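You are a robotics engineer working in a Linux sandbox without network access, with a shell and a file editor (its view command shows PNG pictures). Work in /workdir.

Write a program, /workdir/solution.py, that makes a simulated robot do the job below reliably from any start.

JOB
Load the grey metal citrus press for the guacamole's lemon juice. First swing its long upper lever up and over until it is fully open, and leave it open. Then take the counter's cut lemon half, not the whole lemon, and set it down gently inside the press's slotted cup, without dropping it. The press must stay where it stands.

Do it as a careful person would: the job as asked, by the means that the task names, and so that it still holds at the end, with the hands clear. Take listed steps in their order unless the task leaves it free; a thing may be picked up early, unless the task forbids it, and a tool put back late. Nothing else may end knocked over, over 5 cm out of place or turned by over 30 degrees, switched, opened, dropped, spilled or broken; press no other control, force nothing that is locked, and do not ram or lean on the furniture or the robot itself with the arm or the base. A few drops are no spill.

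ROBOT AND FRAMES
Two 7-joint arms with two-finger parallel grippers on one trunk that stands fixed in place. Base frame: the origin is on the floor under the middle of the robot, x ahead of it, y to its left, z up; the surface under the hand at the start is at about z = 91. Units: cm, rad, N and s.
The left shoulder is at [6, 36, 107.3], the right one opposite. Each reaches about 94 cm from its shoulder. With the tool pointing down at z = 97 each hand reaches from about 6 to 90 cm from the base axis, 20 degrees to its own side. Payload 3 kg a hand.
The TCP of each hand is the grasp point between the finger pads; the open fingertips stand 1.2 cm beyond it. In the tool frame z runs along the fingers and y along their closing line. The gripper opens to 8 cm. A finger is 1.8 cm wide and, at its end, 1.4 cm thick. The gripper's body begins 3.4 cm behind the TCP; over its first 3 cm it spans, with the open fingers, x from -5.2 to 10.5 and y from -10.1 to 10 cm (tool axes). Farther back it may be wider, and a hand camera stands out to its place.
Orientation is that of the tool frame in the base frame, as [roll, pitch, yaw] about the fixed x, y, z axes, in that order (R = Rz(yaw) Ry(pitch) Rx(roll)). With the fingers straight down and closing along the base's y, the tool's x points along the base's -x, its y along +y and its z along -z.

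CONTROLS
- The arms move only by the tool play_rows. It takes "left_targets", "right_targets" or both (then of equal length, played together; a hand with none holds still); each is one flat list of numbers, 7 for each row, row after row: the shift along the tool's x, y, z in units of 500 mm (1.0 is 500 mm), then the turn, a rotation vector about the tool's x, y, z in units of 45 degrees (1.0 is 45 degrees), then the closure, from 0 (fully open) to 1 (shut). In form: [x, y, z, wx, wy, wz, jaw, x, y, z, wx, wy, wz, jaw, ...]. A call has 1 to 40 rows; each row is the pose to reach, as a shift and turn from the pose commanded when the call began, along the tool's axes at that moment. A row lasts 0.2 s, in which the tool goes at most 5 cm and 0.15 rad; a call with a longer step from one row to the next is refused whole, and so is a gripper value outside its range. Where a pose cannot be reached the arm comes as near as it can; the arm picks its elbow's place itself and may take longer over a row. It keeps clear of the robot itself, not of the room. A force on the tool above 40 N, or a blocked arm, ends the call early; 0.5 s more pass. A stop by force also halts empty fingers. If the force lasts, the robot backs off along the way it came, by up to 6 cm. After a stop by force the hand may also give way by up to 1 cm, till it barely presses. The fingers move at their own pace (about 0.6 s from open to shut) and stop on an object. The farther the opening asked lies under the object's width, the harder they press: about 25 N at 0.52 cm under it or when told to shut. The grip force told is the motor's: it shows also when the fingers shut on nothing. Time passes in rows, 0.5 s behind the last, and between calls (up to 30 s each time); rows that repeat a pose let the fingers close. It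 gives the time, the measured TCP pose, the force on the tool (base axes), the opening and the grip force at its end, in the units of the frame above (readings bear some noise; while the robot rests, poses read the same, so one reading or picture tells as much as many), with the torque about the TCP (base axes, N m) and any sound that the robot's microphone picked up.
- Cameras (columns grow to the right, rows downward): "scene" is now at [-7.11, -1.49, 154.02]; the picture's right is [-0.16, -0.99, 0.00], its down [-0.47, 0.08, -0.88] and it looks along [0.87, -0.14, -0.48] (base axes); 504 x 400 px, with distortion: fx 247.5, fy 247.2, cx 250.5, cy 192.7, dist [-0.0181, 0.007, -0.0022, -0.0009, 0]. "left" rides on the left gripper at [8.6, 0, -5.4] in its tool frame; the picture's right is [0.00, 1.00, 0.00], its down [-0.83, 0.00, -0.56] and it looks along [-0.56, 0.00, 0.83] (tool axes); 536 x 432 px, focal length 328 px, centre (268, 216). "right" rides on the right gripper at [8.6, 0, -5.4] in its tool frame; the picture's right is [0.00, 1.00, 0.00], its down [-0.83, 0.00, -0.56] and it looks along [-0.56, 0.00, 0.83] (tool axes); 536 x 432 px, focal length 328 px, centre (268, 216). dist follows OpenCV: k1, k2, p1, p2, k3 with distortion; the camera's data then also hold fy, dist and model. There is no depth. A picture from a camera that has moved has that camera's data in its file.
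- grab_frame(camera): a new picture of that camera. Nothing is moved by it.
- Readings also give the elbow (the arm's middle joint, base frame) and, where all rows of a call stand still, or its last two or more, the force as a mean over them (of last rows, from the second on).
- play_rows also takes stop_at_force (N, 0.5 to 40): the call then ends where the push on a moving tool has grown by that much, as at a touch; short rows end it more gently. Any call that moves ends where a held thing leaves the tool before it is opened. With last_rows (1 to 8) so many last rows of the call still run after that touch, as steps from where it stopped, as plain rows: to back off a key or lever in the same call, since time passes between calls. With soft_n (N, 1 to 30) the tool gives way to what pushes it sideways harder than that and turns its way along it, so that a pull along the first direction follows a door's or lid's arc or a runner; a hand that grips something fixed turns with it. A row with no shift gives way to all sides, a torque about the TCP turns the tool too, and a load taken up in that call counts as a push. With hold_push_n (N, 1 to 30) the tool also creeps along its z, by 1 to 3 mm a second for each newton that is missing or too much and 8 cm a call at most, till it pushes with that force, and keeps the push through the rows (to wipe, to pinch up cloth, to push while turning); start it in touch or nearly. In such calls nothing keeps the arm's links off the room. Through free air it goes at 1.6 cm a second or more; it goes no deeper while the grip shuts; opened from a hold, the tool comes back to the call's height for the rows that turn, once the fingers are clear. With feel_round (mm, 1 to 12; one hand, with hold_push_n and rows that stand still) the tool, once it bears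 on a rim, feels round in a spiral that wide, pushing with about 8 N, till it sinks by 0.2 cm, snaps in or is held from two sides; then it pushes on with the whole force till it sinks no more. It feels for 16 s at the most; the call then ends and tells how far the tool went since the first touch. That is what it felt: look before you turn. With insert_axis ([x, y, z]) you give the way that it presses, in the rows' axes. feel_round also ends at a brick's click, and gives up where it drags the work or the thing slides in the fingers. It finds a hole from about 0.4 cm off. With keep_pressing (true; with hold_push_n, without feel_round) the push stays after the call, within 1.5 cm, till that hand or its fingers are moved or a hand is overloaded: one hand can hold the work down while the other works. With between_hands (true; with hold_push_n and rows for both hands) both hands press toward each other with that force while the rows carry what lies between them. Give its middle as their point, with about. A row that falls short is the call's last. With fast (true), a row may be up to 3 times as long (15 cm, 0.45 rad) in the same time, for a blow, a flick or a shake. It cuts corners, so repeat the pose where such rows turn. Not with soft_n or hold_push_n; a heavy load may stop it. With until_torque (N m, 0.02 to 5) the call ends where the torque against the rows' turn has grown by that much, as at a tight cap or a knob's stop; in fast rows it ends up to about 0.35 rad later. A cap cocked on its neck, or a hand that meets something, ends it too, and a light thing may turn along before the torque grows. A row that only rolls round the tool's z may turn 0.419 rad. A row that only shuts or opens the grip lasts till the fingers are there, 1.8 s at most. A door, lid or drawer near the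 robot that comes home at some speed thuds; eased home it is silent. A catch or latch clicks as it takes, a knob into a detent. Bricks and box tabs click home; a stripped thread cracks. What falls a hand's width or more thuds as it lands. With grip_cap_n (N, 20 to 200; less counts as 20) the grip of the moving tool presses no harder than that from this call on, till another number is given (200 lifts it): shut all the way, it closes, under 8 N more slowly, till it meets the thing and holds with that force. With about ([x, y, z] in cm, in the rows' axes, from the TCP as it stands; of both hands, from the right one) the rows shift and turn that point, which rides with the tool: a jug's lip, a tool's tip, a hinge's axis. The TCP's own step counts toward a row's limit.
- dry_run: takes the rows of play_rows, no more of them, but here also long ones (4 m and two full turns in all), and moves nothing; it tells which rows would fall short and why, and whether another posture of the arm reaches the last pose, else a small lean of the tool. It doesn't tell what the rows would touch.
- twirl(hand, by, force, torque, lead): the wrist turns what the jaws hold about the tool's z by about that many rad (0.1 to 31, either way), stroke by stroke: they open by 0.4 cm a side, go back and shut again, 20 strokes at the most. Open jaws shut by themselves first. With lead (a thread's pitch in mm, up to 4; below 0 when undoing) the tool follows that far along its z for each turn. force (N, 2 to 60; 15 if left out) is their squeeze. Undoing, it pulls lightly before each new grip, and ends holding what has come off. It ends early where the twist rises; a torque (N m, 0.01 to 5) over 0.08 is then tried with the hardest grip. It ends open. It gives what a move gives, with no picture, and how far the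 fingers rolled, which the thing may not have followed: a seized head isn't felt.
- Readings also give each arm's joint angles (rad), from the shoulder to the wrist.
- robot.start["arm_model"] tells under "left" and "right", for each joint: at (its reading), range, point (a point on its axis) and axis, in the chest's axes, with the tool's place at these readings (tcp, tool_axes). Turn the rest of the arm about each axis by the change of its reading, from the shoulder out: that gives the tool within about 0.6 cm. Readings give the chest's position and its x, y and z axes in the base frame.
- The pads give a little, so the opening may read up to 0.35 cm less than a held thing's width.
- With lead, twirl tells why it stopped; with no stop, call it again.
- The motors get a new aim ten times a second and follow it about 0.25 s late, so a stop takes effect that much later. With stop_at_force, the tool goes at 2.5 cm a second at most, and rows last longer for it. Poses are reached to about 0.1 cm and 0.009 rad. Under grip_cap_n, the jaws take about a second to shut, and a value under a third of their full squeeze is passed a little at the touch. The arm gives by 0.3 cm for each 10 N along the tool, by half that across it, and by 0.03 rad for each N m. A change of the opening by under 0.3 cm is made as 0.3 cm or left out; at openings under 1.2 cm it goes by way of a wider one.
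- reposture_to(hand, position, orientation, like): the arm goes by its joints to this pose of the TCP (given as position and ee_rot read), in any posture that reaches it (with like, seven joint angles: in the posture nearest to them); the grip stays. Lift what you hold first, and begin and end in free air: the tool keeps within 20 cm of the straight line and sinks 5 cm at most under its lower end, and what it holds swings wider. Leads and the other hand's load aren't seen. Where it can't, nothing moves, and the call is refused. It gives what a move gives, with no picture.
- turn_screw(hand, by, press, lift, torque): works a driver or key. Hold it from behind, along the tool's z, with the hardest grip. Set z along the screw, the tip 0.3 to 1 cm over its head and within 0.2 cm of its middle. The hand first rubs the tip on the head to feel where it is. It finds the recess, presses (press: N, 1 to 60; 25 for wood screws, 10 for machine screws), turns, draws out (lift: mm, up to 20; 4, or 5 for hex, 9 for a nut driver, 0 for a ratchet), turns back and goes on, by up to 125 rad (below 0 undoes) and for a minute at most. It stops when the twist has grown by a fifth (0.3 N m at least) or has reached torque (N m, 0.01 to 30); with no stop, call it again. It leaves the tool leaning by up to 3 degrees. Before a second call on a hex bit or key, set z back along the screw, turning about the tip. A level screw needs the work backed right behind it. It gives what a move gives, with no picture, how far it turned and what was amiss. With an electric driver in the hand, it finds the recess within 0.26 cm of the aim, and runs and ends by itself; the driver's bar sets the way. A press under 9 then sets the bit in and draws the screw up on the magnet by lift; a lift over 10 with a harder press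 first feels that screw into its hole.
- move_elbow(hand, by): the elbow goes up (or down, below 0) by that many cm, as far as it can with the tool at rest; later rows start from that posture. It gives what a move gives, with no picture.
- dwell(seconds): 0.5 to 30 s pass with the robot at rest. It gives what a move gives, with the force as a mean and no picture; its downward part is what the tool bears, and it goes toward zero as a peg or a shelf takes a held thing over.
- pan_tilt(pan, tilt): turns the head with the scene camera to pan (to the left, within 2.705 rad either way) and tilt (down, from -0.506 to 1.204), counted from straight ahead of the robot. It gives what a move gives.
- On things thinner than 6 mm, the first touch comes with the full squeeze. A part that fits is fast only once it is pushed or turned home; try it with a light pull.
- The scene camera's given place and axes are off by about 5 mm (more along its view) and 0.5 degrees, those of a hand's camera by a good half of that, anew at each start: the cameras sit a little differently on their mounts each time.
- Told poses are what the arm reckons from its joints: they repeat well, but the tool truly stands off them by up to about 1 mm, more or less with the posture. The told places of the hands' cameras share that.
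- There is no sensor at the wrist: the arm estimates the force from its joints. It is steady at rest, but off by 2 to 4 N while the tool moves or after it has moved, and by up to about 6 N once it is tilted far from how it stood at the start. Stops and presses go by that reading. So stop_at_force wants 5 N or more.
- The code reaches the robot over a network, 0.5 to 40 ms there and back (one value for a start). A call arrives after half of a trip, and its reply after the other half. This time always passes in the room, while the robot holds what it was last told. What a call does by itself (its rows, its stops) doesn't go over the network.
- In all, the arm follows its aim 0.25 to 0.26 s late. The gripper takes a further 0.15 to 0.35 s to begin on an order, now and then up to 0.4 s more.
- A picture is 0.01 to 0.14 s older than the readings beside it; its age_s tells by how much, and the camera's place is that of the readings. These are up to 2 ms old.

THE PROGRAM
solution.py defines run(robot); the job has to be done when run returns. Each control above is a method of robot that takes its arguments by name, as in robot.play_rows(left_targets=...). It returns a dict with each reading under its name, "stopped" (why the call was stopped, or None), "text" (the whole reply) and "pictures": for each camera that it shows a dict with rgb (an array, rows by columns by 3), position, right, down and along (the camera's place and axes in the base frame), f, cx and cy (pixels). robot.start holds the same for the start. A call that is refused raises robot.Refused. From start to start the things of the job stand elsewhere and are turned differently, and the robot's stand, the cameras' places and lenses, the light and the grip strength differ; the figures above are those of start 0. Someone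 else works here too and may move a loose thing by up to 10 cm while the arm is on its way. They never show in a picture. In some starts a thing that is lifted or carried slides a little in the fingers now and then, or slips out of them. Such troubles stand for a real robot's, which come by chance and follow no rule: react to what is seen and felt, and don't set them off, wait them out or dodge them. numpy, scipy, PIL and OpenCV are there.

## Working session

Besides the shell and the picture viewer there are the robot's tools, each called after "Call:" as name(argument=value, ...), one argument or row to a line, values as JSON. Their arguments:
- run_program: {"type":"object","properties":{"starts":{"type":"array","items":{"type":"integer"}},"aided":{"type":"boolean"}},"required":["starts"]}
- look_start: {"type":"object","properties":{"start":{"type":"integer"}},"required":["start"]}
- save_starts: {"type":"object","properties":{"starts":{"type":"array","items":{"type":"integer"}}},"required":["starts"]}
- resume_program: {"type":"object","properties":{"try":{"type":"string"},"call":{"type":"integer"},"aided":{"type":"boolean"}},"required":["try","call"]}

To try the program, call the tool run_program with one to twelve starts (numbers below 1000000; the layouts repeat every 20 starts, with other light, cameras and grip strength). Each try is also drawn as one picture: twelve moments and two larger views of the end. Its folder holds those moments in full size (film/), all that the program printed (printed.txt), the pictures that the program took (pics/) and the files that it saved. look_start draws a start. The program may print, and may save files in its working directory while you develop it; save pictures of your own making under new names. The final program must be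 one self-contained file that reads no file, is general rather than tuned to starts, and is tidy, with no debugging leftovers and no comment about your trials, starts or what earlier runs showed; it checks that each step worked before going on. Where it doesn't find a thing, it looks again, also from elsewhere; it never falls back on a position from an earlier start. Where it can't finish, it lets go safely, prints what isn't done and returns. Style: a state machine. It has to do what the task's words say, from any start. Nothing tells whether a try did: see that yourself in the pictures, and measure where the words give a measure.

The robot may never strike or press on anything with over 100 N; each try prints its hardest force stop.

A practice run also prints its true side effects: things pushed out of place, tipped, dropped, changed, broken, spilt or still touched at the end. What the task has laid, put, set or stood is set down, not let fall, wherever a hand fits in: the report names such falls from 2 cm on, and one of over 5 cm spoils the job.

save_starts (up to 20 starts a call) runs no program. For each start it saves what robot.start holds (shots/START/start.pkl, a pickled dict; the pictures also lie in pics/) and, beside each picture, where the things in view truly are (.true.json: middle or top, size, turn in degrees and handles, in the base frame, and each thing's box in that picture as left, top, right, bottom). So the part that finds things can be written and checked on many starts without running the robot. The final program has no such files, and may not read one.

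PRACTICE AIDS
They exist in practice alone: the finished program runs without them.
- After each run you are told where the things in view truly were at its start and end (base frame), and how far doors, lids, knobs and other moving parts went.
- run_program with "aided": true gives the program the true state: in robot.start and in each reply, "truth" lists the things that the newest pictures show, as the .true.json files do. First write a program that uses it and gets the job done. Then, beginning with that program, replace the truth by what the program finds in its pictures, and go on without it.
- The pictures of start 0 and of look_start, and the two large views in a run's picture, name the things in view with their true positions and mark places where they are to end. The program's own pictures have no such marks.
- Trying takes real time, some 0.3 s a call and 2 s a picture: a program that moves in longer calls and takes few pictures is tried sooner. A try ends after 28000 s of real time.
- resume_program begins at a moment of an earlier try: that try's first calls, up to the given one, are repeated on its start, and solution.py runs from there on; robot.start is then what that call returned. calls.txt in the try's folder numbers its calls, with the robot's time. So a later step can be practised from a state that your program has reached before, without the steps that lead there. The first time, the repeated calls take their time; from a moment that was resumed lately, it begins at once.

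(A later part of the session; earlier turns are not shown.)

View /tmp/m.png

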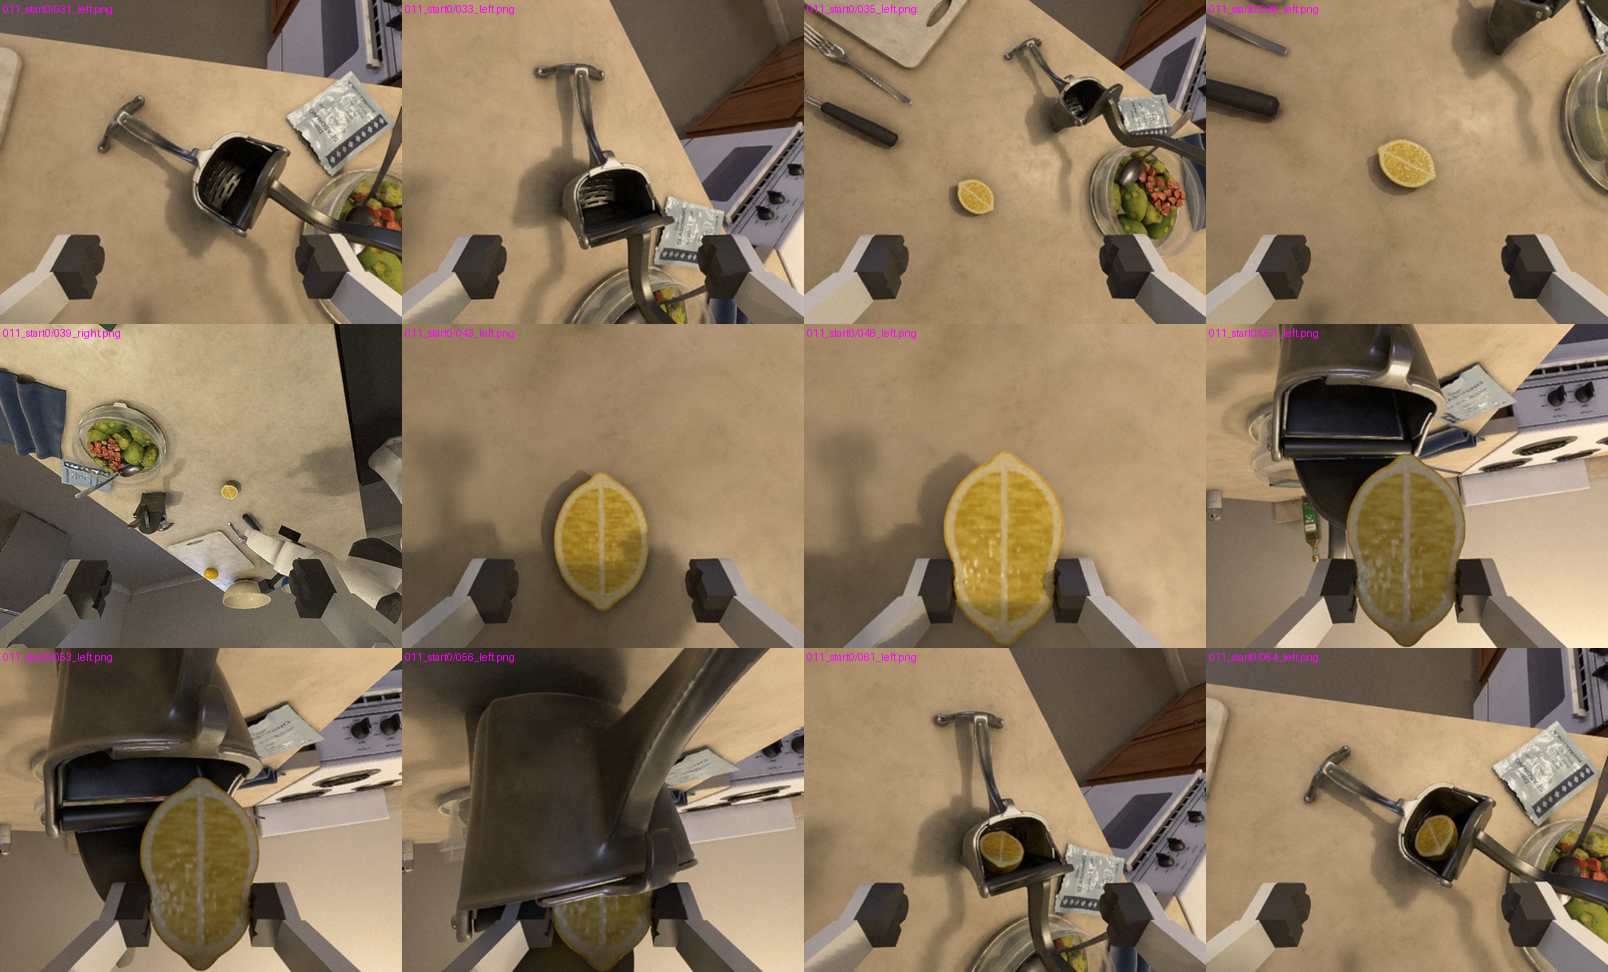

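Call:
run_program(
  starts=[1,2,3,5,6,7,8,10,11,12,13,14],
  aided=true,
)

```text
start 1: the program ran to its end; ended at 98 s after 50 calls; force stops 0; side effects: none; picture: runs/012_start1/film.png
truly, at the start (base frame, cm): citrus press lever middle [82.4, -1.6, 99.4], turned to 143.0 degrees (shut 143.0, open 0.0); lemon half middle [69.1, 4.9, 92.6]; peeled avocado half middle [71.9, -23.5, 95.0]; peeled avocado half middle [67.4, -26.4, 92.9]; green chilli piece middle [73.3, -28.6, 95.4]; tomato piece middle [74.0, -29.0, 96.0]; tomato piece middle [73.7, -27.6, 95.4]; tomato piece middle [74.5, -26.2, 95.5]; tomato piece middle [73.3, -30.1, 95.4]; peeled avocado half middle [70.8, -19.7, 92.9]; green chilli piece middle [74.6, -30.7, 96.0]; tomato piece middle [75.6, -29.8, 96.3]; tomato piece middle [75.4, -27.7, 95.8]; avocado chunk middle [71.7, -27.9, 93.7]; tomato piece middle [76.6, -28.4, 96.2]; tomato piece middle [76.0, -31.3, 96.5]
truly, at the end (base frame, cm): citrus press lever middle [78.2, -9.5, 104.0], turned to -0.0 degrees (shut 143.0, open 0.0); lemon half middle [80.8, -4.6, 96.6]; citrus press cup top [81.4, -3.7, 93.6], turned -118.0 degrees; slotted strainer middle [82.3, -2.3, 96.2], turned -118.0 degrees; citrus press middle [84.3, 1.8, 96.0], turned -118.0 degrees; tablespoon middle [82.6, -21.5, 97.2], turned 169.0 degrees; peeled avocado half middle [77.2, -19.9, 92.9]; peeled avocado half middle [70.8, -19.7, 92.9]; tomato piece middle [79.1, -22.3, 95.3]; tomato piece middle [76.9, -22.7, 95.3]; tomato piece middle [80.8, -21.6, 94.4]; peeled avocado half middle [71.9, -23.5, 95.0]; tomato piece middle [78.8, -24.2, 95.5]; tomato piece middle [77.3, -24.3, 95.2]; avocado chunk middle [78.9, -23.4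, 93.7]; tomato piece middle [75.9, -24.9, 95.1]
truly, parts that move: citrus press lever turns from 143 (shut) to 0 (open) degrees: 143 at the start, -0 to 143 on the way, -0 at the end

start 2: the program ran to its end; ended at 95 s after 50 calls; force stops 0; side effects: none; picture: runs/012_start2/film.png
truly, at the start (base frame, cm): citrus press lever middle [82.4, -1.6, 99.4], turned to 143.0 degrees (shut 143.0, open 0.0); lemon half middle [69.5, 10.2, 92.6]; potato masher middle [58.0, 32.0, 94.0], turned 95.0 degrees; fork middle [66.5, 31.0, 92.1], turned 88.0 degrees; pepper mill head middle [30.0, -50.0, 105.3], turned to 0.0 degrees (shut 0.0, open 360.0); shot glass middle [64.0, 53.0, 94.0], turned -90.0 degrees
truly, at the end (base frame, cm): citrus press lever middle [78.2, -9.5, 104.0], turned to -0.0 degrees (shut 143.0, open 0.0); lemon half middle [80.5, -4.4, 96.6]; citrus press cup top [81.4, -3.7, 93.6], turned -118.0 degrees; slotted strainer middle [82.3, -2.3, 96.2], turned -118.0 degrees; citrus press middle [84.3, 1.8, 96.0], turned -118.0 degrees; tablespoon middle [82.6, -21.5, 97.2], turned 169.0 degrees; peeled avocado half middle [77.2, -19.9, 92.9]; peeled avocado half middle [70.8, -19.7, 92.9]; tomato piece middle [79.1, -22.3, 95.3]; tomato piece middle [76.9, -22.7, 95.3]; tomato piece middle [80.8, -21.6, 94.4]; peeled avocado half middle [71.9, -23.5, 95.0]; tomato piece middle [78.8, -24.2, 95.5]; tomato piece middle [77.3, -24.3, 95.2]; avocado chunk middle [78.9, -23.4, 93.7]; tomato piece middle [75.9, -24.9, 95.1]
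truly, parts that move: citrus press lever turns from 143 (shut) to 0 (open) degrees: 143 at the start, -0 to 143 on the way, -0 at the end; pepper mill head turns from 0 (shut) to 360 (open) degrees: 0 at the start, 0 to 0 on the way, 0 at the end

start 3: the program ran to its end; ended at 99 s after 52 calls; force stops 0; side effects: none; picture: runs/012_start3/film.png
truly, at the start (base frame, cm): citrus press lever middle [82.4, 3.4, 99.4], turned to 143.0 degrees (shut 143.0, open 0.0); lemon half middle [46.8, 25.6, 92.6]
truly, at the end (base frame, cm): citrus press lever middle [78.3, -4.5, 104.0], turned to -0.0 degrees (shut 143.0, open 0.0); lemon half middle [80.8, 0.5, 96.6]; citrus press cup top [81.3, 1.3, 93.6], turned -118.0 degrees; slotted strainer middle [82.3, 2.7, 96.2], turned -118.0 degrees; citrus press middle [84.2, 6.8, 96.0], turned -118.0 degrees; tablespoon middle [82.6, -16.5, 97.2], turned 169.0 degrees; peeled avocado half middle [77.2, -14.9, 92.9]; peeled avocado half middle [70.8, -14.7, 92.9]; tomato piece middle [79.1, -17.3, 95.3]; tomato piece middle [76.9, -17.7, 95.3]; tomato piece middle [80.8, -16.6, 94.4]; peeled avocado half middle [71.9, -18.5, 95.0]; tomato piece middle [78.8, -19.2, 95.5]; tomato piece middle [77.3, -19.3, 95.2]; avocado chunk middle [78.9, -18.4, 93.7]; tomato piece middle [75.9, -19.9, 95.1]
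truly, parts that move: citrus press lever turns from 143 (shut) to 0 (open) degrees: 143 at the start, -0 to 143 on the way, -0 at the end; pepper mill head turns from 0 (shut) to 360 (open) degrees: 0 at the start, 0 to 0 on the way, 0 at the end

start 5: the program ran to its end; ended at 98 s after 49 calls; force stops 0; side effects: none; picture: runs/012_start5/film.png
truly, at the start (base frame, cm): citrus press lever middle [82.4, -6.5, 99.4], turned to 143.0 degrees (shut 143.0, open 0.0); lemon half middle [55.0, 6.5, 92.6]; citrus press cup top [81.3, -8.7, 93.6], turned -117.0 degrees; potato masher middle [58.0, 27.0, 94.0], turned 95.0 degrees; fork middle [66.5, 26.0, 92.1], turned 88.0 degrees; shot glass middle [64.0, 48.0, 94.0], turned -90.0 degrees
truly, at the end (base frame, cm): citrus press lever middle [78.3, -14.5, 104.0], turned to -0.0 degrees (shut 143.0, open 0.0); lemon half middle [80.8, -9.5, 96.7]; citrus press cup top [81.3, -8.7, 93.6], turned -117.0 degrees; slotted strainer middle [82.2, -7.3, 96.2], turned -117.0 degrees; citrus press middle [84.1, -3.2, 96.0], turned -117.0 degrees; tablespoon middle [82.6, -26.5, 97.2], turned 169.0 degrees; peeled avocado half middle [77.2, -24.8, 92.9]; peeled avocado half middle [70.8, -24.7, 92.9]; tomato piece middle [79.1, -27.3, 95.3]; tomato piece middle [76.9, -27.7, 95.3]; tomato piece middle [80.9, -26.6, 94.4]; peeled avocado half middle [71.9, -28.5, 95.0]; tomato piece middle [78.8, -29.2, 95.5]; tomato piece middle [77.3, -29.3, 95.2]; avocado chunk middle [78.9, -28.4, 93.7]; tomato piece middle [76.0, -29.9, 95.1]
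truly, parts that move: citrus press lever turns from 143 (shut) to 0 (open) degrees: 143 at the start, -0 to 143 on the way, -0 at the end

start 6: the program ran to its end; ended at 96 s after 50 calls; force stops 0; side effects: none; picture: runs/012_start6/film.png
truly, at the start (base frame, cm): citrus press lever middle [82.4, -1.5, 99.4], turned to 143.0 degrees (shut 143.0, open 0.0); lemon half middle [52.6, 1.5, 92.6]
truly, at the end (base frame, cm): citrus press lever middle [78.2, -9.5, 104.0], turned to -0.0 degrees (shut 143.0, open 0.0); lemon half middle [80.2, -4.2, 96.5]; citrus press cup top [81.4, -3.7, 93.6], turned -118.0 degrees; slotted strainer middle [82.3, -2.3, 96.2], turned -118.0 degrees; citrus press middle [84.3, 1.8, 96.0], turned -118.0 degrees; tablespoon middle [82.6, -21.5, 97.2], turned 169.0 degrees; peeled avocado half middle [77.2, -19.8, 92.9]; peeled avocado half middle [70.8, -19.7, 92.9]; tomato piece middle [79.1, -22.3, 95.3]; tomato piece middle [76.9, -22.7, 95.3]; tomato piece middle [80.9, -21.6, 94.4]; peeled avocado half middle [71.9, -23.5, 95.0]; tomato piece middle [78.8, -24.2, 95.5]; tomato piece middle [77.3, -24.3, 95.2]; avocado chunk middle [78.9, -23.4, 93.7]; tomato piece middle [76.0, -24.9, 95.1]
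truly, parts that move: citrus press lever turns from 143 (shut) to 0 (open) degrees: 143 at the start, -0 to 143 on the way, -0 at the end; pepper mill head turns from 0 (shut) to 360 (open) degrees: 0 at the start, 0 to 0 on the way, 0 at the end

start 7: the program ran to its end; ended at 96 s after 49 calls; force stops 0; side effects: none; picture: runs/012_start7/film.png
truly, at the start (base frame, cm): citrus press lever middle [82.4, -1.5, 99.4], turned to 143.0 degrees (shut 143.0, open 0.0); lemon half middle [58.4, 13.6, 92.6]; potato masher middle [58.0, 32.0, 94.0], turned 95.0 degrees; fork middle [66.5, 31.0, 92.1], turned 88.0 degrees
truly, at the end (base frame, cm): citrus press lever middle [78.2, -9.5, 104.0], turned to -0.0 degrees (shut 143.0, open 0.0); lemon half middle [80.8, -4.6, 96.6]; citrus press cup top [81.4, -3.7, 93.6], turned -119.0 degrees; slotted strainer middle [82.4, -2.3, 96.2], turned -119.0 degrees; citrus press middle [84.4, 1.7, 96.0], turned -119.0 degrees; tablespoon middle [82.6, -21.5, 97.2], turned 169.0 degrees; peeled avocado half middle [77.2, -19.8, 92.9]; peeled avocado half middle [70.8, -19.7, 92.9]; tomato piece middle [79.1, -22.3, 95.3]; tomato piece middle [76.9, -22.7, 95.3]; tomato piece middle [80.9, -21.6, 94.4]; peeled avocado half middle [71.9, -23.5, 95.0]; tomato piece middle [78.8, -24.2, 95.5]; tomato piece middle [77.3, -24.3, 95.2]; avocado chunk middle [78.9, -23.4, 93.7]; tomato piece middle [76.0, -24.9, 95.1]
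truly, parts that move: citrus press lever turns from 143 (shut) to 0 (open) degrees: 143 at the start, -0 to 143 on the way, -0 at the end; pepper mill head turns from 0 (shut) to 360 (open) degrees: 0 at the start, 0 to 0 on the way, 0 at the end

start 8: the program ran to its end; ended at 103 s after 51 calls; force stops 0; side effects: none; picture: runs/012_start8/film.png
truly, at the start (base frame, cm): citrus press lever middle [82.4, 3.4, 99.4], turned to 143.0 degrees (shut 143.0, open 0.0); lemon half middle [56.6, 18.3, 92.6]; potato masher middle [58.0, 37.0, 94.0], turned 95.0 degrees
truly, at the end (base frame, cm): citrus press lever middle [78.2, -4.5, 104.0], turned to -0.0 degrees (shut 143.0, open 0.0); lemon half middle [80.1, 0.8, 96.5]; citrus press cup top [81.4, 1.3, 93.6], turned -118.0 degrees; slotted strainer middle [82.3, 2.7, 96.2], turned -118.0 degrees; citrus press middle [84.3, 6.8, 96.0], turned -118.0 degrees; tablespoon middle [82.6, -16.5, 97.2], turned 169.0 degrees; peeled avocado half middle [77.2, -14.9, 92.9]; peeled avocado half middle [70.8, -14.7, 92.9]; tomato piece middle [79.1, -17.3, 95.3]; tomato piece middle [76.9, -17.7, 95.3]; tomato piece middle [80.8, -16.6, 94.4]; peeled avocado half middle [71.9, -18.5, 95.0]; tomato piece middle [78.8, -19.2, 95.5]; tomato piece middle [77.3, -19.3, 95.2]; avocado chunk middle [78.9, -18.4, 93.7]; tomato piece middle [75.9, -19.9, 95.1]
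truly, parts that move: citrus press lever turns from 143 (shut) to 0 (open) degrees: 143 at the start, -0 to 143 on the way, -0 at the end

start 10: the program ran to its end; ended at 96 s after 50 calls; force stops 0; side effects: none; picture: runs/012_start10/film.png
truly, at the start (base frame, cm): citrus press lever middle [82.4, -1.6, 99.4], turned to 143.0 degrees (shut 143.0, open 0.0); lemon half middle [63.6, -4.8, 92.6]; potato masher middle [58.0, 32.0, 94.0], turned 95.0 degrees; peeled avocado half middle [71.9, -23.5, 95.0]; peeled avocado half middle [67.4, -26.4, 92.9]; peeled avocado half middle [70.8, -19.7, 92.9]; green chilli piece middle [73.3, -28.6, 95.4]; tomato piece middle [74.0, -29.0, 96.0]; tomato piece middle [73.7, -27.6, 95.4]; tomato piece middle [74.5, -26.2, 95.5]; tomato piece middle [73.3, -30.1, 95.4]; avocado chunk middle [71.7, -27.9, 93.7]; green chilli piece middle [74.6, -30.7, 96.0]; tomato piece middle [75.4, -27.7, 95.8]; tomato piece middle [75.6, -29.8, 96.3]; pepper mill head middle [30.0, -50.0, 105.3], turned to 0.0 degrees (shut 0.0, open 360.0)
truly, at the end (base frame, cm): citrus press lever middle [78.2, -9.5, 104.0], turned to -0.0 degrees (shut 143.0, open 0.0); lemon half middle [80.2, -4.2, 96.5]; citrus press cup top [81.3, -3.7, 93.6], turned -118.0 degrees; slotted strainer middle [82.3, -2.3, 96.2], turned -118.0 degrees; citrus press middle [84.2, 1.8, 96.0], turned -118.0 degrees; tablespoon middle [82.6, -21.5, 97.2], turned 169.0 degrees; peeled avocado half middle [77.2, -19.9, 92.9]; peeled avocado half middle [70.8, -19.7, 92.9]; tomato piece middle [79.1, -22.3, 95.3]; tomato piece middle [76.9, -22.7, 95.3]; tomato piece middle [80.8, -21.6, 94.4]; peeled avocado half middle [71.9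, -23.5, 95.0]; tomato piece middle [78.8, -24.2, 95.5]; tomato piece middle [77.3, -24.3, 95.2]; avocado chunk middle [78.9, -23.4, 93.7]; tomato piece middle [75.9, -24.9, 95.1]
truly, parts that move: citrus press lever turns from 143 (shut) to 0 (open) degrees: 143 at the start, -0 to 143 on the way, -0 at the end; pepper mill head turns from 0 (shut) to 360 (open) degrees: 0 at the start, 0 to 0 on the way, 0 at the end

start 11: the program ran to its end; ended at 97 s after 50 calls; force stops 0; side effects: none; picture: runs/012_start11/film.png
truly, at the start (base frame, cm): citrus press lever middle [82.4, -6.6, 99.4], turned to 143.0 degrees (shut 143.0, open 0.0); lemon half middle [62.2, -7.9, 92.6]; peeled avocado half middle [71.9, -28.5, 95.0]; peeled avocado half middle [67.4, -31.4, 92.9]; tomato piece middle [74.0, -34.0, 96.0]; green chilli piece middle [73.3, -33.6, 95.4]; tomato piece middle [73.7, -32.6, 95.4]; tomato piece middle [73.3, -35.1, 95.4]; tomato piece middle [74.5, -31.2, 95.5]; green chilli piece middle [74.6, -35.7, 96.0]; tomato piece middle [75.6, -34.8, 96.3]; tomato piece middle [75.4, -32.7, 95.8]; tomato piece middle [76.0, -36.3, 96.5]; avocado chunk middle [71.7, -32.9, 93.7]; peeled avocado half middle [70.8, -24.7, 92.9]; tomato piece middle [76.6, -33.4, 96.2]
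truly, at the end (base frame, cm): citrus press lever middle [78.3, -14.6, 104.0], turned to -0.0 degrees (shut 143.0, open 0.0); lemon half middle [80.5, -9.4, 96.6]; citrus press cup top [81.3, -8.7, 93.6], turned -117.0 degrees; slotted strainer middle [82.2, -7.3, 96.2], turned -117.0 degrees; citrus press middle [84.1, -3.2, 96.0], turned -117.0 degrees; tablespoon middle [82.6, -26.5, 97.2], turned 169.0 degrees; peeled avocado half middle [77.2, -24.9, 92.9]; peeled avocado half middle [70.8, -24.7, 92.9]; tomato piece middle [79.1, -27.3, 95.3]; tomato piece middle [76.9, -27.7, 95.3]; tomato piece middle [80.8, -26.6, 94.4]; peeled avocado half middle [71.9, -28.5, 95.0]; tomato piece middle [78.8, -29.2, 95.5]; tomato piece middle [77.3, -29.3, 95.2]; avocado chunk middle [78.9, -28.4, 93.7]; tomato piece middle [75.9, -29.9, 95.1]
truly, parts that move: citrus press lever turns from 143 (shut) to 0 (open) degrees: 143 at the start, -0 to 143 on the way, -0 at the end; pepper mill head turns from 0 (shut) to 360 (open) degrees: 0 at the start, 0 to 0 on the way, 0 at the end

start 12: the program ran to its end; ended at 107 s after 52 calls; force stops 0; side effects: none; picture: runs/012_start12/film.png
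truly, at the start (base frame, cm): citrus press lever middle [82.4, -1.5, 99.4], turned to 143.0 degrees (shut 143.0, open 0.0); lemon half middle [76.9, 18.6, 92.6]; citrus press cup top [81.3, -3.7, 93.6], turned -117.0 degrees; potato masher middle [58.0, 32.0, 94.0], turned 95.0 degrees; fork middle [66.5, 31.0, 92.1], turned 88.0 degrees
truly, at the end (base frame, cm): citrus press lever middle [78.2, -9.5, 104.0], turned to -0.0 degrees (shut 143.0, open 0.0); lemon half middle [80.1, -4.2, 96.6]; citrus press cup top [81.4, -3.7, 93.6], turned -118.0 degrees; slotted strainer middle [82.3, -2.3, 96.2], turned -118.0 degrees; citrus press middle [84.3, 1.8, 96.0], turned -118.0 degrees; tablespoon middle [82.6, -21.5, 97.2], turned 169.0 degrees; peeled avocado half middle [77.2, -19.8, 92.9]; peeled avocado half middle [70.8, -19.7, 92.9]; tomato piece middle [79.1, -22.3, 95.3]; tomato piece middle [76.9, -22.7, 95.3]; tomato piece middle [80.9, -21.6, 94.4]; peeled avocado half middle [71.9, -23.5, 95.0]; tomato piece middle [78.8, -24.2, 95.5]; tomato piece middle [77.3, -24.3, 95.2]; avocado chunk middle [78.9, -23.4, 93.7]; tomato piece middle [76.0, -24.9, 95.1]
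truly, parts that move: citrus press lever turns from 143 (shut) to 0 (open) degrees: 143 at the start, -0 to 143 on the way, -0 at the end; pepper mill head turns from 0 (shut) to 360 (open) degrees: 0 at the start, 0 to 0 on the way, 0 at the end

start 13: the program ran to its end; ended at 97 s after 50 calls; force stops 0; side effects: none; picture: runs/012_start13/film.png
truly, at the start (base frame, cm): citrus press lever middle [82.4, -1.5, 99.4], turned to 143.0 degrees (shut 143.0, open 0.0); lemon half middle [68.3, 4.3, 92.6]
truly, at the end (base frame, cm): citrus press lever middle [78.3, -9.5, 104.0], turned to -0.0 degrees (shut 143.0, open 0.0); lemon half middle [80.4, -4.3, 96.5]; citrus press cup top [81.3, -3.7, 93.6], turned -118.0 degrees; slotted strainer middle [82.3, -2.3, 96.2], turned -118.0 degrees; citrus press middle [84.2, 1.8, 96.0], turned -118.0 degrees; tablespoon middle [82.6, -21.5, 97.2], turned 169.0 degrees; peeled avocado half middle [77.2, -19.8, 92.9]; peeled avocado half middle [70.8, -19.7, 92.9]; tomato piece middle [79.1, -22.3, 95.3]; tomato piece middle [76.9, -22.7, 95.3]; tomato piece middle [80.9, -21.6, 94.4]; peeled avocado half middle [71.9, -23.5, 95.0]; tomato piece middle [78.8, -24.2, 95.5]; tomato piece middle [77.3, -24.3, 95.2]; avocado chunk middle [78.9, -23.4, 93.7]; tomato piece middle [76.0, -24.9, 95.1]
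truly, parts that move: citrus press lever turns from 143 (shut) to 0 (open) degrees: 143 at the start, -0 to 143 on the way, -0 at the end; pepper mill head turns from 0 (shut) to 360 (open) degrees: 0 at the start, 0 to 0 on the way, 0 at the end

start 14: the program ran to its end; ended at 96 s after 50 calls; force stops 0; side effects: none; picture: runs/012_start14/film.png
truly, at the start (base frame, cm): citrus press lever middle [82.4, -1.6, 99.4], turned to 143.0 degrees (shut 143.0, open 0.0); lemon half middle [54.7, 8.2, 92.6]; potato masher middle [58.0, 32.0, 94.0], turned 95.0 degrees
truly, at the end (base frame, cm): citrus press lever middle [78.2, -9.5, 104.0], turned to -0.0 degrees (shut 143.0, open 0.0); lemon half middle [80.5, -4.3, 96.5]; citrus press cup top [81.3, -3.7, 93.6], turned -118.0 degrees; slotted strainer middle [82.3, -2.3, 96.2], turned -118.0 degrees; citrus press middle [84.2, 1.8, 96.0], turned -118.0 degrees; tablespoon middle [82.6, -21.5, 97.2], turned 169.0 degrees; peeled avocado half middle [77.2, -19.9, 92.9]; peeled avocado half middle [70.8, -19.7, 92.9]; tomato piece middle [79.1, -22.3, 95.3]; tomato piece middle [76.9, -22.7, 95.3]; tomato piece middle [80.8, -21.6, 94.4]; peeled avocado half middle [71.9, -23.5, 95.0]; tomato piece middle [78.8, -24.2, 95.5]; tomato piece middle [77.3, -24.3, 95.2]; avocado chunk middle [78.9, -23.4, 93.7]; tomato piece middle [75.9, -24.9, 95.1]
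truly, parts that move: citrus press lever turns from 143 (shut) to 0 (open) degrees: 143 at the start, -0 to 143 on the way, -0 at the end; pepper mill head turns from 0 (shut) to 360 (open) degrees: 0 at the start, 0 to 0 on the way, 0 at the end
```

```bash
cd /workdir && cat dev/build.sh && cat dev/hook.py && wc -l src/*.py && cat src/a_motion.py
```

```text
#!/bin/bash
cd /workdir
if [ "$1" = final ]; then cat src/*.py | grep -v '#DEV' > solution.py; else cat src/*.py dev/hook.py $1 > solution.py; fi
python3 -m py_compile solution.py && wc -l solution.py


import json as _json, time as _time
_log = []; _t0 = _time.process_time(); _n = [0]
def _f(v):
    if isinstance(v, np.ndarray): return '[' + ' '.join('%.2f' % x for x in v.ravel()) + ']'
    if isinstance(v, (float, np.floating)): return '%.2f' % v
    if isinstance(v, (list, tuple)): return '(' + ' '.join(_f(x) for x in v) + ')'
    return str(v)
def DEV(tag, *a):
    if tag == 'START': return
    if tag == 'PIC':
        cam, r, job = a; T = {t['name']: t for t in r.get('truth', [])}; _n[0] += 1
        _log.append(dict(cam=cam, tag=str(_n[0]), truth=[x for x in T.values() if any(k in x['name'] for k in ('press', 'lemon', 'strain'))], p=list(job.arm.pose.p), R=job.arm.pose.R.tolist(), gap=job.arm.opening, mount=list(job.mounts['left'].error), press=None if job.press is None else list(job.press),
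                         in_hand=job.in_hand and [list(job.in_hand.p), job.in_hand.R.tolist()]))
        _json.dump(_log, open('log.json', 'w'))
        a = [_n[0], cam, job.arm.pose.p, 'F', job.arm.force]
        if 'citrus press lever' in T: t = T['citrus press lever']; a += ['T', t['pivot'], math.atan2(t['axis'][1], t['axis'][0]) - math.pi / 2, t['now']]
        if 'lemon half' in T:
            c = np.array(T['lemon half']['centre']); a += ['L', c]
            if job.in_hand is not None: a += ['true-in-hand', local(compose(job.arm.pose, job.in_hand), c) + [0, 0, .9]]
            if job.press is not None and np.linalg.norm(c[:2] - job.press[:2]) < 8: a += ['in press', local(press_frame(job.press), c)]
    open('dev.txt', 'a').write('%5.1f %s %s\n' % (_time.process_time() - _t0, tag, ' '.join(_f(v) for v in a)))
  249 src/a_motion.py
  186 src/b_camera.py
   33 src/c_press_model.py
   79 src/d_press.py
  105 src/e_lemon.py
  314 src/f_job.py
  966 total
"""Load the citrus press: swing its lever fully open, then set the lemon half in its cup.

Lengths are in cm. The press frame has its origin on the counter under the hinge, u along the
shut lever, z up and v = z x u. The lemon frame has its origin in the middle of the cut face,
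x along the fruit and z out of the cut face.
"""
import math
from collections import Counter, namedtuple

import cv2
import numpy as np
from scipy.spatial import cKDTree
from scipy.spatial.transform import Rotation

DEV = None  #DEV
COUNTER = 91.0
UP = np.array([0.0, 0.0, 1.0])
TOOL_DOWN = np.diag([-1.0, 1.0, -1.0])
FULL_OPENING = 8.0

Pose = namedtuple("Pose", "p R")


class GiveUp(Exception):
    """The job cannot be finished."""


# ---------------------------------------------------------------- geometry

def unit(v):
    return np.asarray(v, float) / np.linalg.norm(v)


def turn(rotvec):
    return cv2.Rodrigues(np.asarray(rotvec, float))[0]


def rotvec(R):
    return Rotation.from_matrix(R).as_rotvec()


def level(angle):
    return np.array([math.cos(angle), math.sin(angle), 0.0])


def axes_zy(z, y):
    z = unit(z)
    y = unit(y - z * np.dot(y, z))
    return np.column_stack([np.cross(y, z), y, z])


def place(frame, points):
    return np.asarray(points, float) @ frame.R.T + frame.p


def local(frame, points):
    return (np.asarray(points, float) - frame.p) @ frame.R


def compose(frame, pose):
    return Pose(place(frame, pose.p), frame.R @ pose.R)


def inverse(frame):
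    return Pose(-frame.p @ frame.R, frame.R.T)


def shifted(pose, by):
    return Pose(pose.p + by, pose.R)


def swing_twist(R):
    """A tool orientation as its lean from straight down (2 numbers) and its roll."""
    axis = np.cross(-UP, R[:, 2])
    sine = np.linalg.norm(axis)
    swing = axis * math.atan2(sine, -R[2, 2]) / max(sine, 1e-9)
    rest = TOOL_DOWN @ turn(-swing) @ R
    return np.array([swing[0], swing[1], math.atan2(rest[1, 0], rest[0, 0])])


def straight(start, goal, step, long_way=False, turn_step=0.13):
    """Poses along a straight line, leaning and rolling evenly."""
    first = swing_twist(start.R)
    change = swing_twist(goal.R) - first
    change[2] = math.remainder(change[2], math.tau)
    if long_way:
        change[2] -= math.copysign(math.tau, change[2])
    angle = np.linalg.norm(change[:2]) + abs(change[2])
    count = max(1, math.ceil(max(np.linalg.norm(goal.p - start.p) / step, angle / turn_step)))
    poses = []
    for share in np.arange(1, count + 1) / count:
        lean_x, lean_y, roll = first + share * change
        poses.append(Pose(start.p + share * (goal.p - start.p),
                          turn([lean_x, lean_y, 0]) @ TOOL_DOWN @ turn(roll * UP)))
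    return poses


# ---------------------------------------------------------------- the arms

class Arm:
    """One arm: its last readings, a model to plan with, and its moves."""

    def __init__(self, robot, side):
        self.robot, self.side = robot, side
        model = robot.start["arm_model"][side]
        chest = Pose(np.array(robot.start["chest position"]), np.array(robot.start["chest axes"]).T)
        self.zero = np.array(model["at"])
        self.low, self.high = np.array(model["range"]).T
        self.points = place(chest, model["point"])
        self.axes = np.array([unit(chest.R @ axis) for axis in model["axis"]])
        self.tool = compose(chest, Pose(model["tcp"], Rotation.from_matrix(np.array(model["tool_axes"]).T).as_matrix()))
        self.shoulder = self.points[0]
        self.read(robot.start)
        self.aim, self.gap = self.pose, min(self.opening, FULL_OPENING)

    def read(self, reply):
        side = self.side
        self.pose = Pose(np.array(reply[side + "_position"]),
                         Rotation.from_euler("xyz", reply[side + "_ee_rot"]).as_matrix())
        self.joints = np.array(reply[side + "_joint angles"])
        self.opening = reply[side + "_opening"]
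        self.force = np.array(reply[side + "_wrist_force"])

    def forward(self, joints):
        link, points, axes = Pose(np.zeros(3), np.eye(3)), [], []
        for point, axis, angle in zip(self.points, self.axes, joints - self.zero):
            points.append(place(link, point))
            axes.append(link.R @ axis)
            R = turn(axis * angle)
            link = compose(link, Pose(point - R @ point, R))
        return compose(link, self.tool), np.array(points), np.array(axes)

    def follow(self, joints, poses):
        """The joints after following the poses, and the least room left to a joint's limit."""
        room = 1.0
        for goal in poses:
            for _ in range(30):
                tool, points, axes = self.forward(joints)
                error = np.r_[goal.p - tool.p, 20 * rotvec(goal.R @ tool.R.T)]
                if np.linalg.norm(error) < 0.1:
                    break
                J = np.vstack([np.cross(axes, tool.p - points).T, 20 * axes.T])
                change = J.T @ np.linalg.solve(J @ J.T + 4 * np.eye(6), error)
                joints = np.clip(joints + change / max(1, 5 * np.abs(change).max()), self.low, self.high)
            else:
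                return joints, -1.0
            room = min(room, (joints - self.low).min(), (self.high - joints).min())
        return joints, room

    def plan(self, goals, step=4.0):
        """The poses on the way through the goals, rolling the way the wrist can; and the room at the limits."""
        start, joints, poses, least = self.aim, self.joints, [], 1.0
        for goal in goals:
            long_way = False
            after, room = self.follow(joints, straight(start, goal, 8, False, 0.4))
            if room < 0.15:
                other_after, other_room = self.follow(joints, straight(start, goal, 8, True, 0.4))
                if other_room > room + 0.1:
                    long_way, after, room = True, other_after, other_room
            poses += straight(start, goal, step, long_way)
            start, joints, least = goal, after, min(least, room)
        return poses, least

    def play(self, poses, gap=None, **options):
        """Follow the poses with the jaws at the given gap; tell whether the tool got there."""
        self.gap = self.gap if gap is None else gap
        closure = min(1.0, max(0.0, 1 - self.gap / FULL_OPENING))
        for first in range(0, len(poses), 20):
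            part, rows = poses[first:first + 20], []
            for pose in part:
                rows += [*(local(self.aim, pose.p) / 50), *(rotvec(self.aim.R.T @ pose.R) / (math.pi / 4)), closure]
            reply = self.robot.play_rows(**{self.side + "_targets": [float(x) for x in rows]}, **options)
            self.read(reply)
            self.aim = part[-1]
            off = np.linalg.norm(self.pose.p - self.aim.p)
            askew = np.linalg.norm(rotvec(self.aim.R.T @ self.pose.R))
            if reply["stopped"] or off > 0.4 or askew > 0.03:
                DEV and DEV('SHORT', round(off, 2), round(askew, 3), reply["stopped"], [l for l in reply["text"].split('\n') if not l.startswith(('left_', 'right_', 'chest', 'head'))])  #DEV
                self.aim = self.pose
                return False
        return True

    def slide(self, *goals, step=1.0, gap=None, **options):
        """Short straight moves close to things."""
        poses = []
        for start, goal in zip((self.aim,) + goals, goals):
            poses += straight(start, goal, step)
        return self.play(poses, gap, **options)

    def set_jaws(self, gap, **options):
        return self.play([self.aim] * 5, gap, **options)


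HAND_CAMERA = Pose(np.array([8.6, 0.0, -5.4]), axes_zy([-0.564, 0, 0.826], np.array([-0.826, 0, -0.564])))


def viewpoint(target, bearing, elevation, distance, roll):
    """The tool pose whose camera looks at the target from that bearing; angles in degrees."""
    side, rise = level(math.radians(bearing)), math.radians(elevation)
    back = side * math.cos(rise) + UP * math.sin(rise)
    R = axes_zy(-back, -side) @ turn(math.radians(roll) * UP)
    return compose(Pose(target + distance * back, R), inverse(HAND_CAMERA))


# ---------------------------------------------------------------- poses of the hand

HINGE_HEIGHT = 9.2
FORK_GAP = 3.2
FORK_RADIUS = 15.8


def fork_pose(angle, back=0.0, drop=0.0):
    """The open jaws round the lever's handle, raised by the angle (degrees), in the press frame."""
    def radial(degrees):
        return np.array([math.cos(math.radians(degrees - 6.8)), 0, math.sin(math.radians(degrees - 6.8))])

    pitch = math.radians(np.interp(angle, [0, 25], [40, 25]))
    R = axes_zy([0, -math.cos(pitch), -math.sin(pitch)], radial(angle - 0.1 * max(angle, 0) + 90))
    ahead = R[:, 1]
    if R[:, 0] @ radial(angle) < 0:
        R = R @ np.diag([-1.0, -1.0, 1.0])
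    handle = HINGE_HEIGHT * UP + FORK_RADIUS * radial(angle) - 0.1 * radial(angle + 90) + [0, 0.4, 0]
    return Pose(handle + ahead * (FORK_GAP / 2 - 0.35 - drop) + R[:, 2] * (0.3 - back), R)


GRIP_GAP = 7.0
GRIP_FORCE = 20
RELEASE_GAP = 5.3
GRIP_PITCH = 46
GRIP_BEHIND_MIDDLE = 1.7


def grip_pose(lemon, heading, pitch, behind):
    """The jaws across the lemon, slanting down along the heading, with the camera on top."""
    ahead, pitch = level(heading), math.radians(pitch)
    R = axes_zy(ahead * math.cos(pitch) - UP * math.sin(pitch), np.cross(ahead, UP))
    pads = lemon.p - behind * ahead + UP * (-0.25 if face_up(lemon) else 1.45)
    return Pose(pads - 0.35 * R[:, 2], R)


def cup_pose():
    """The hand as deep in the cup as it fits, the lemon hanging from it, in the press frame."""
    along = -level(math.radians(90 - 54.8)) * math.cos(math.radians(39.8)) - UP * math.sin(math.radians(39.8))
    return Pose(np.array([4.17, 0.15, 9.47]), axes_zy(along, np.cross(UP, along)) @ turn(math.radians(10.55) * UP))


CUP_WAY = np.array([(3, 1, 7.5), (1, 0, 6), (0.8, 0, 4.5), (0.3, 0, 2), (0, 0, 0)])
```

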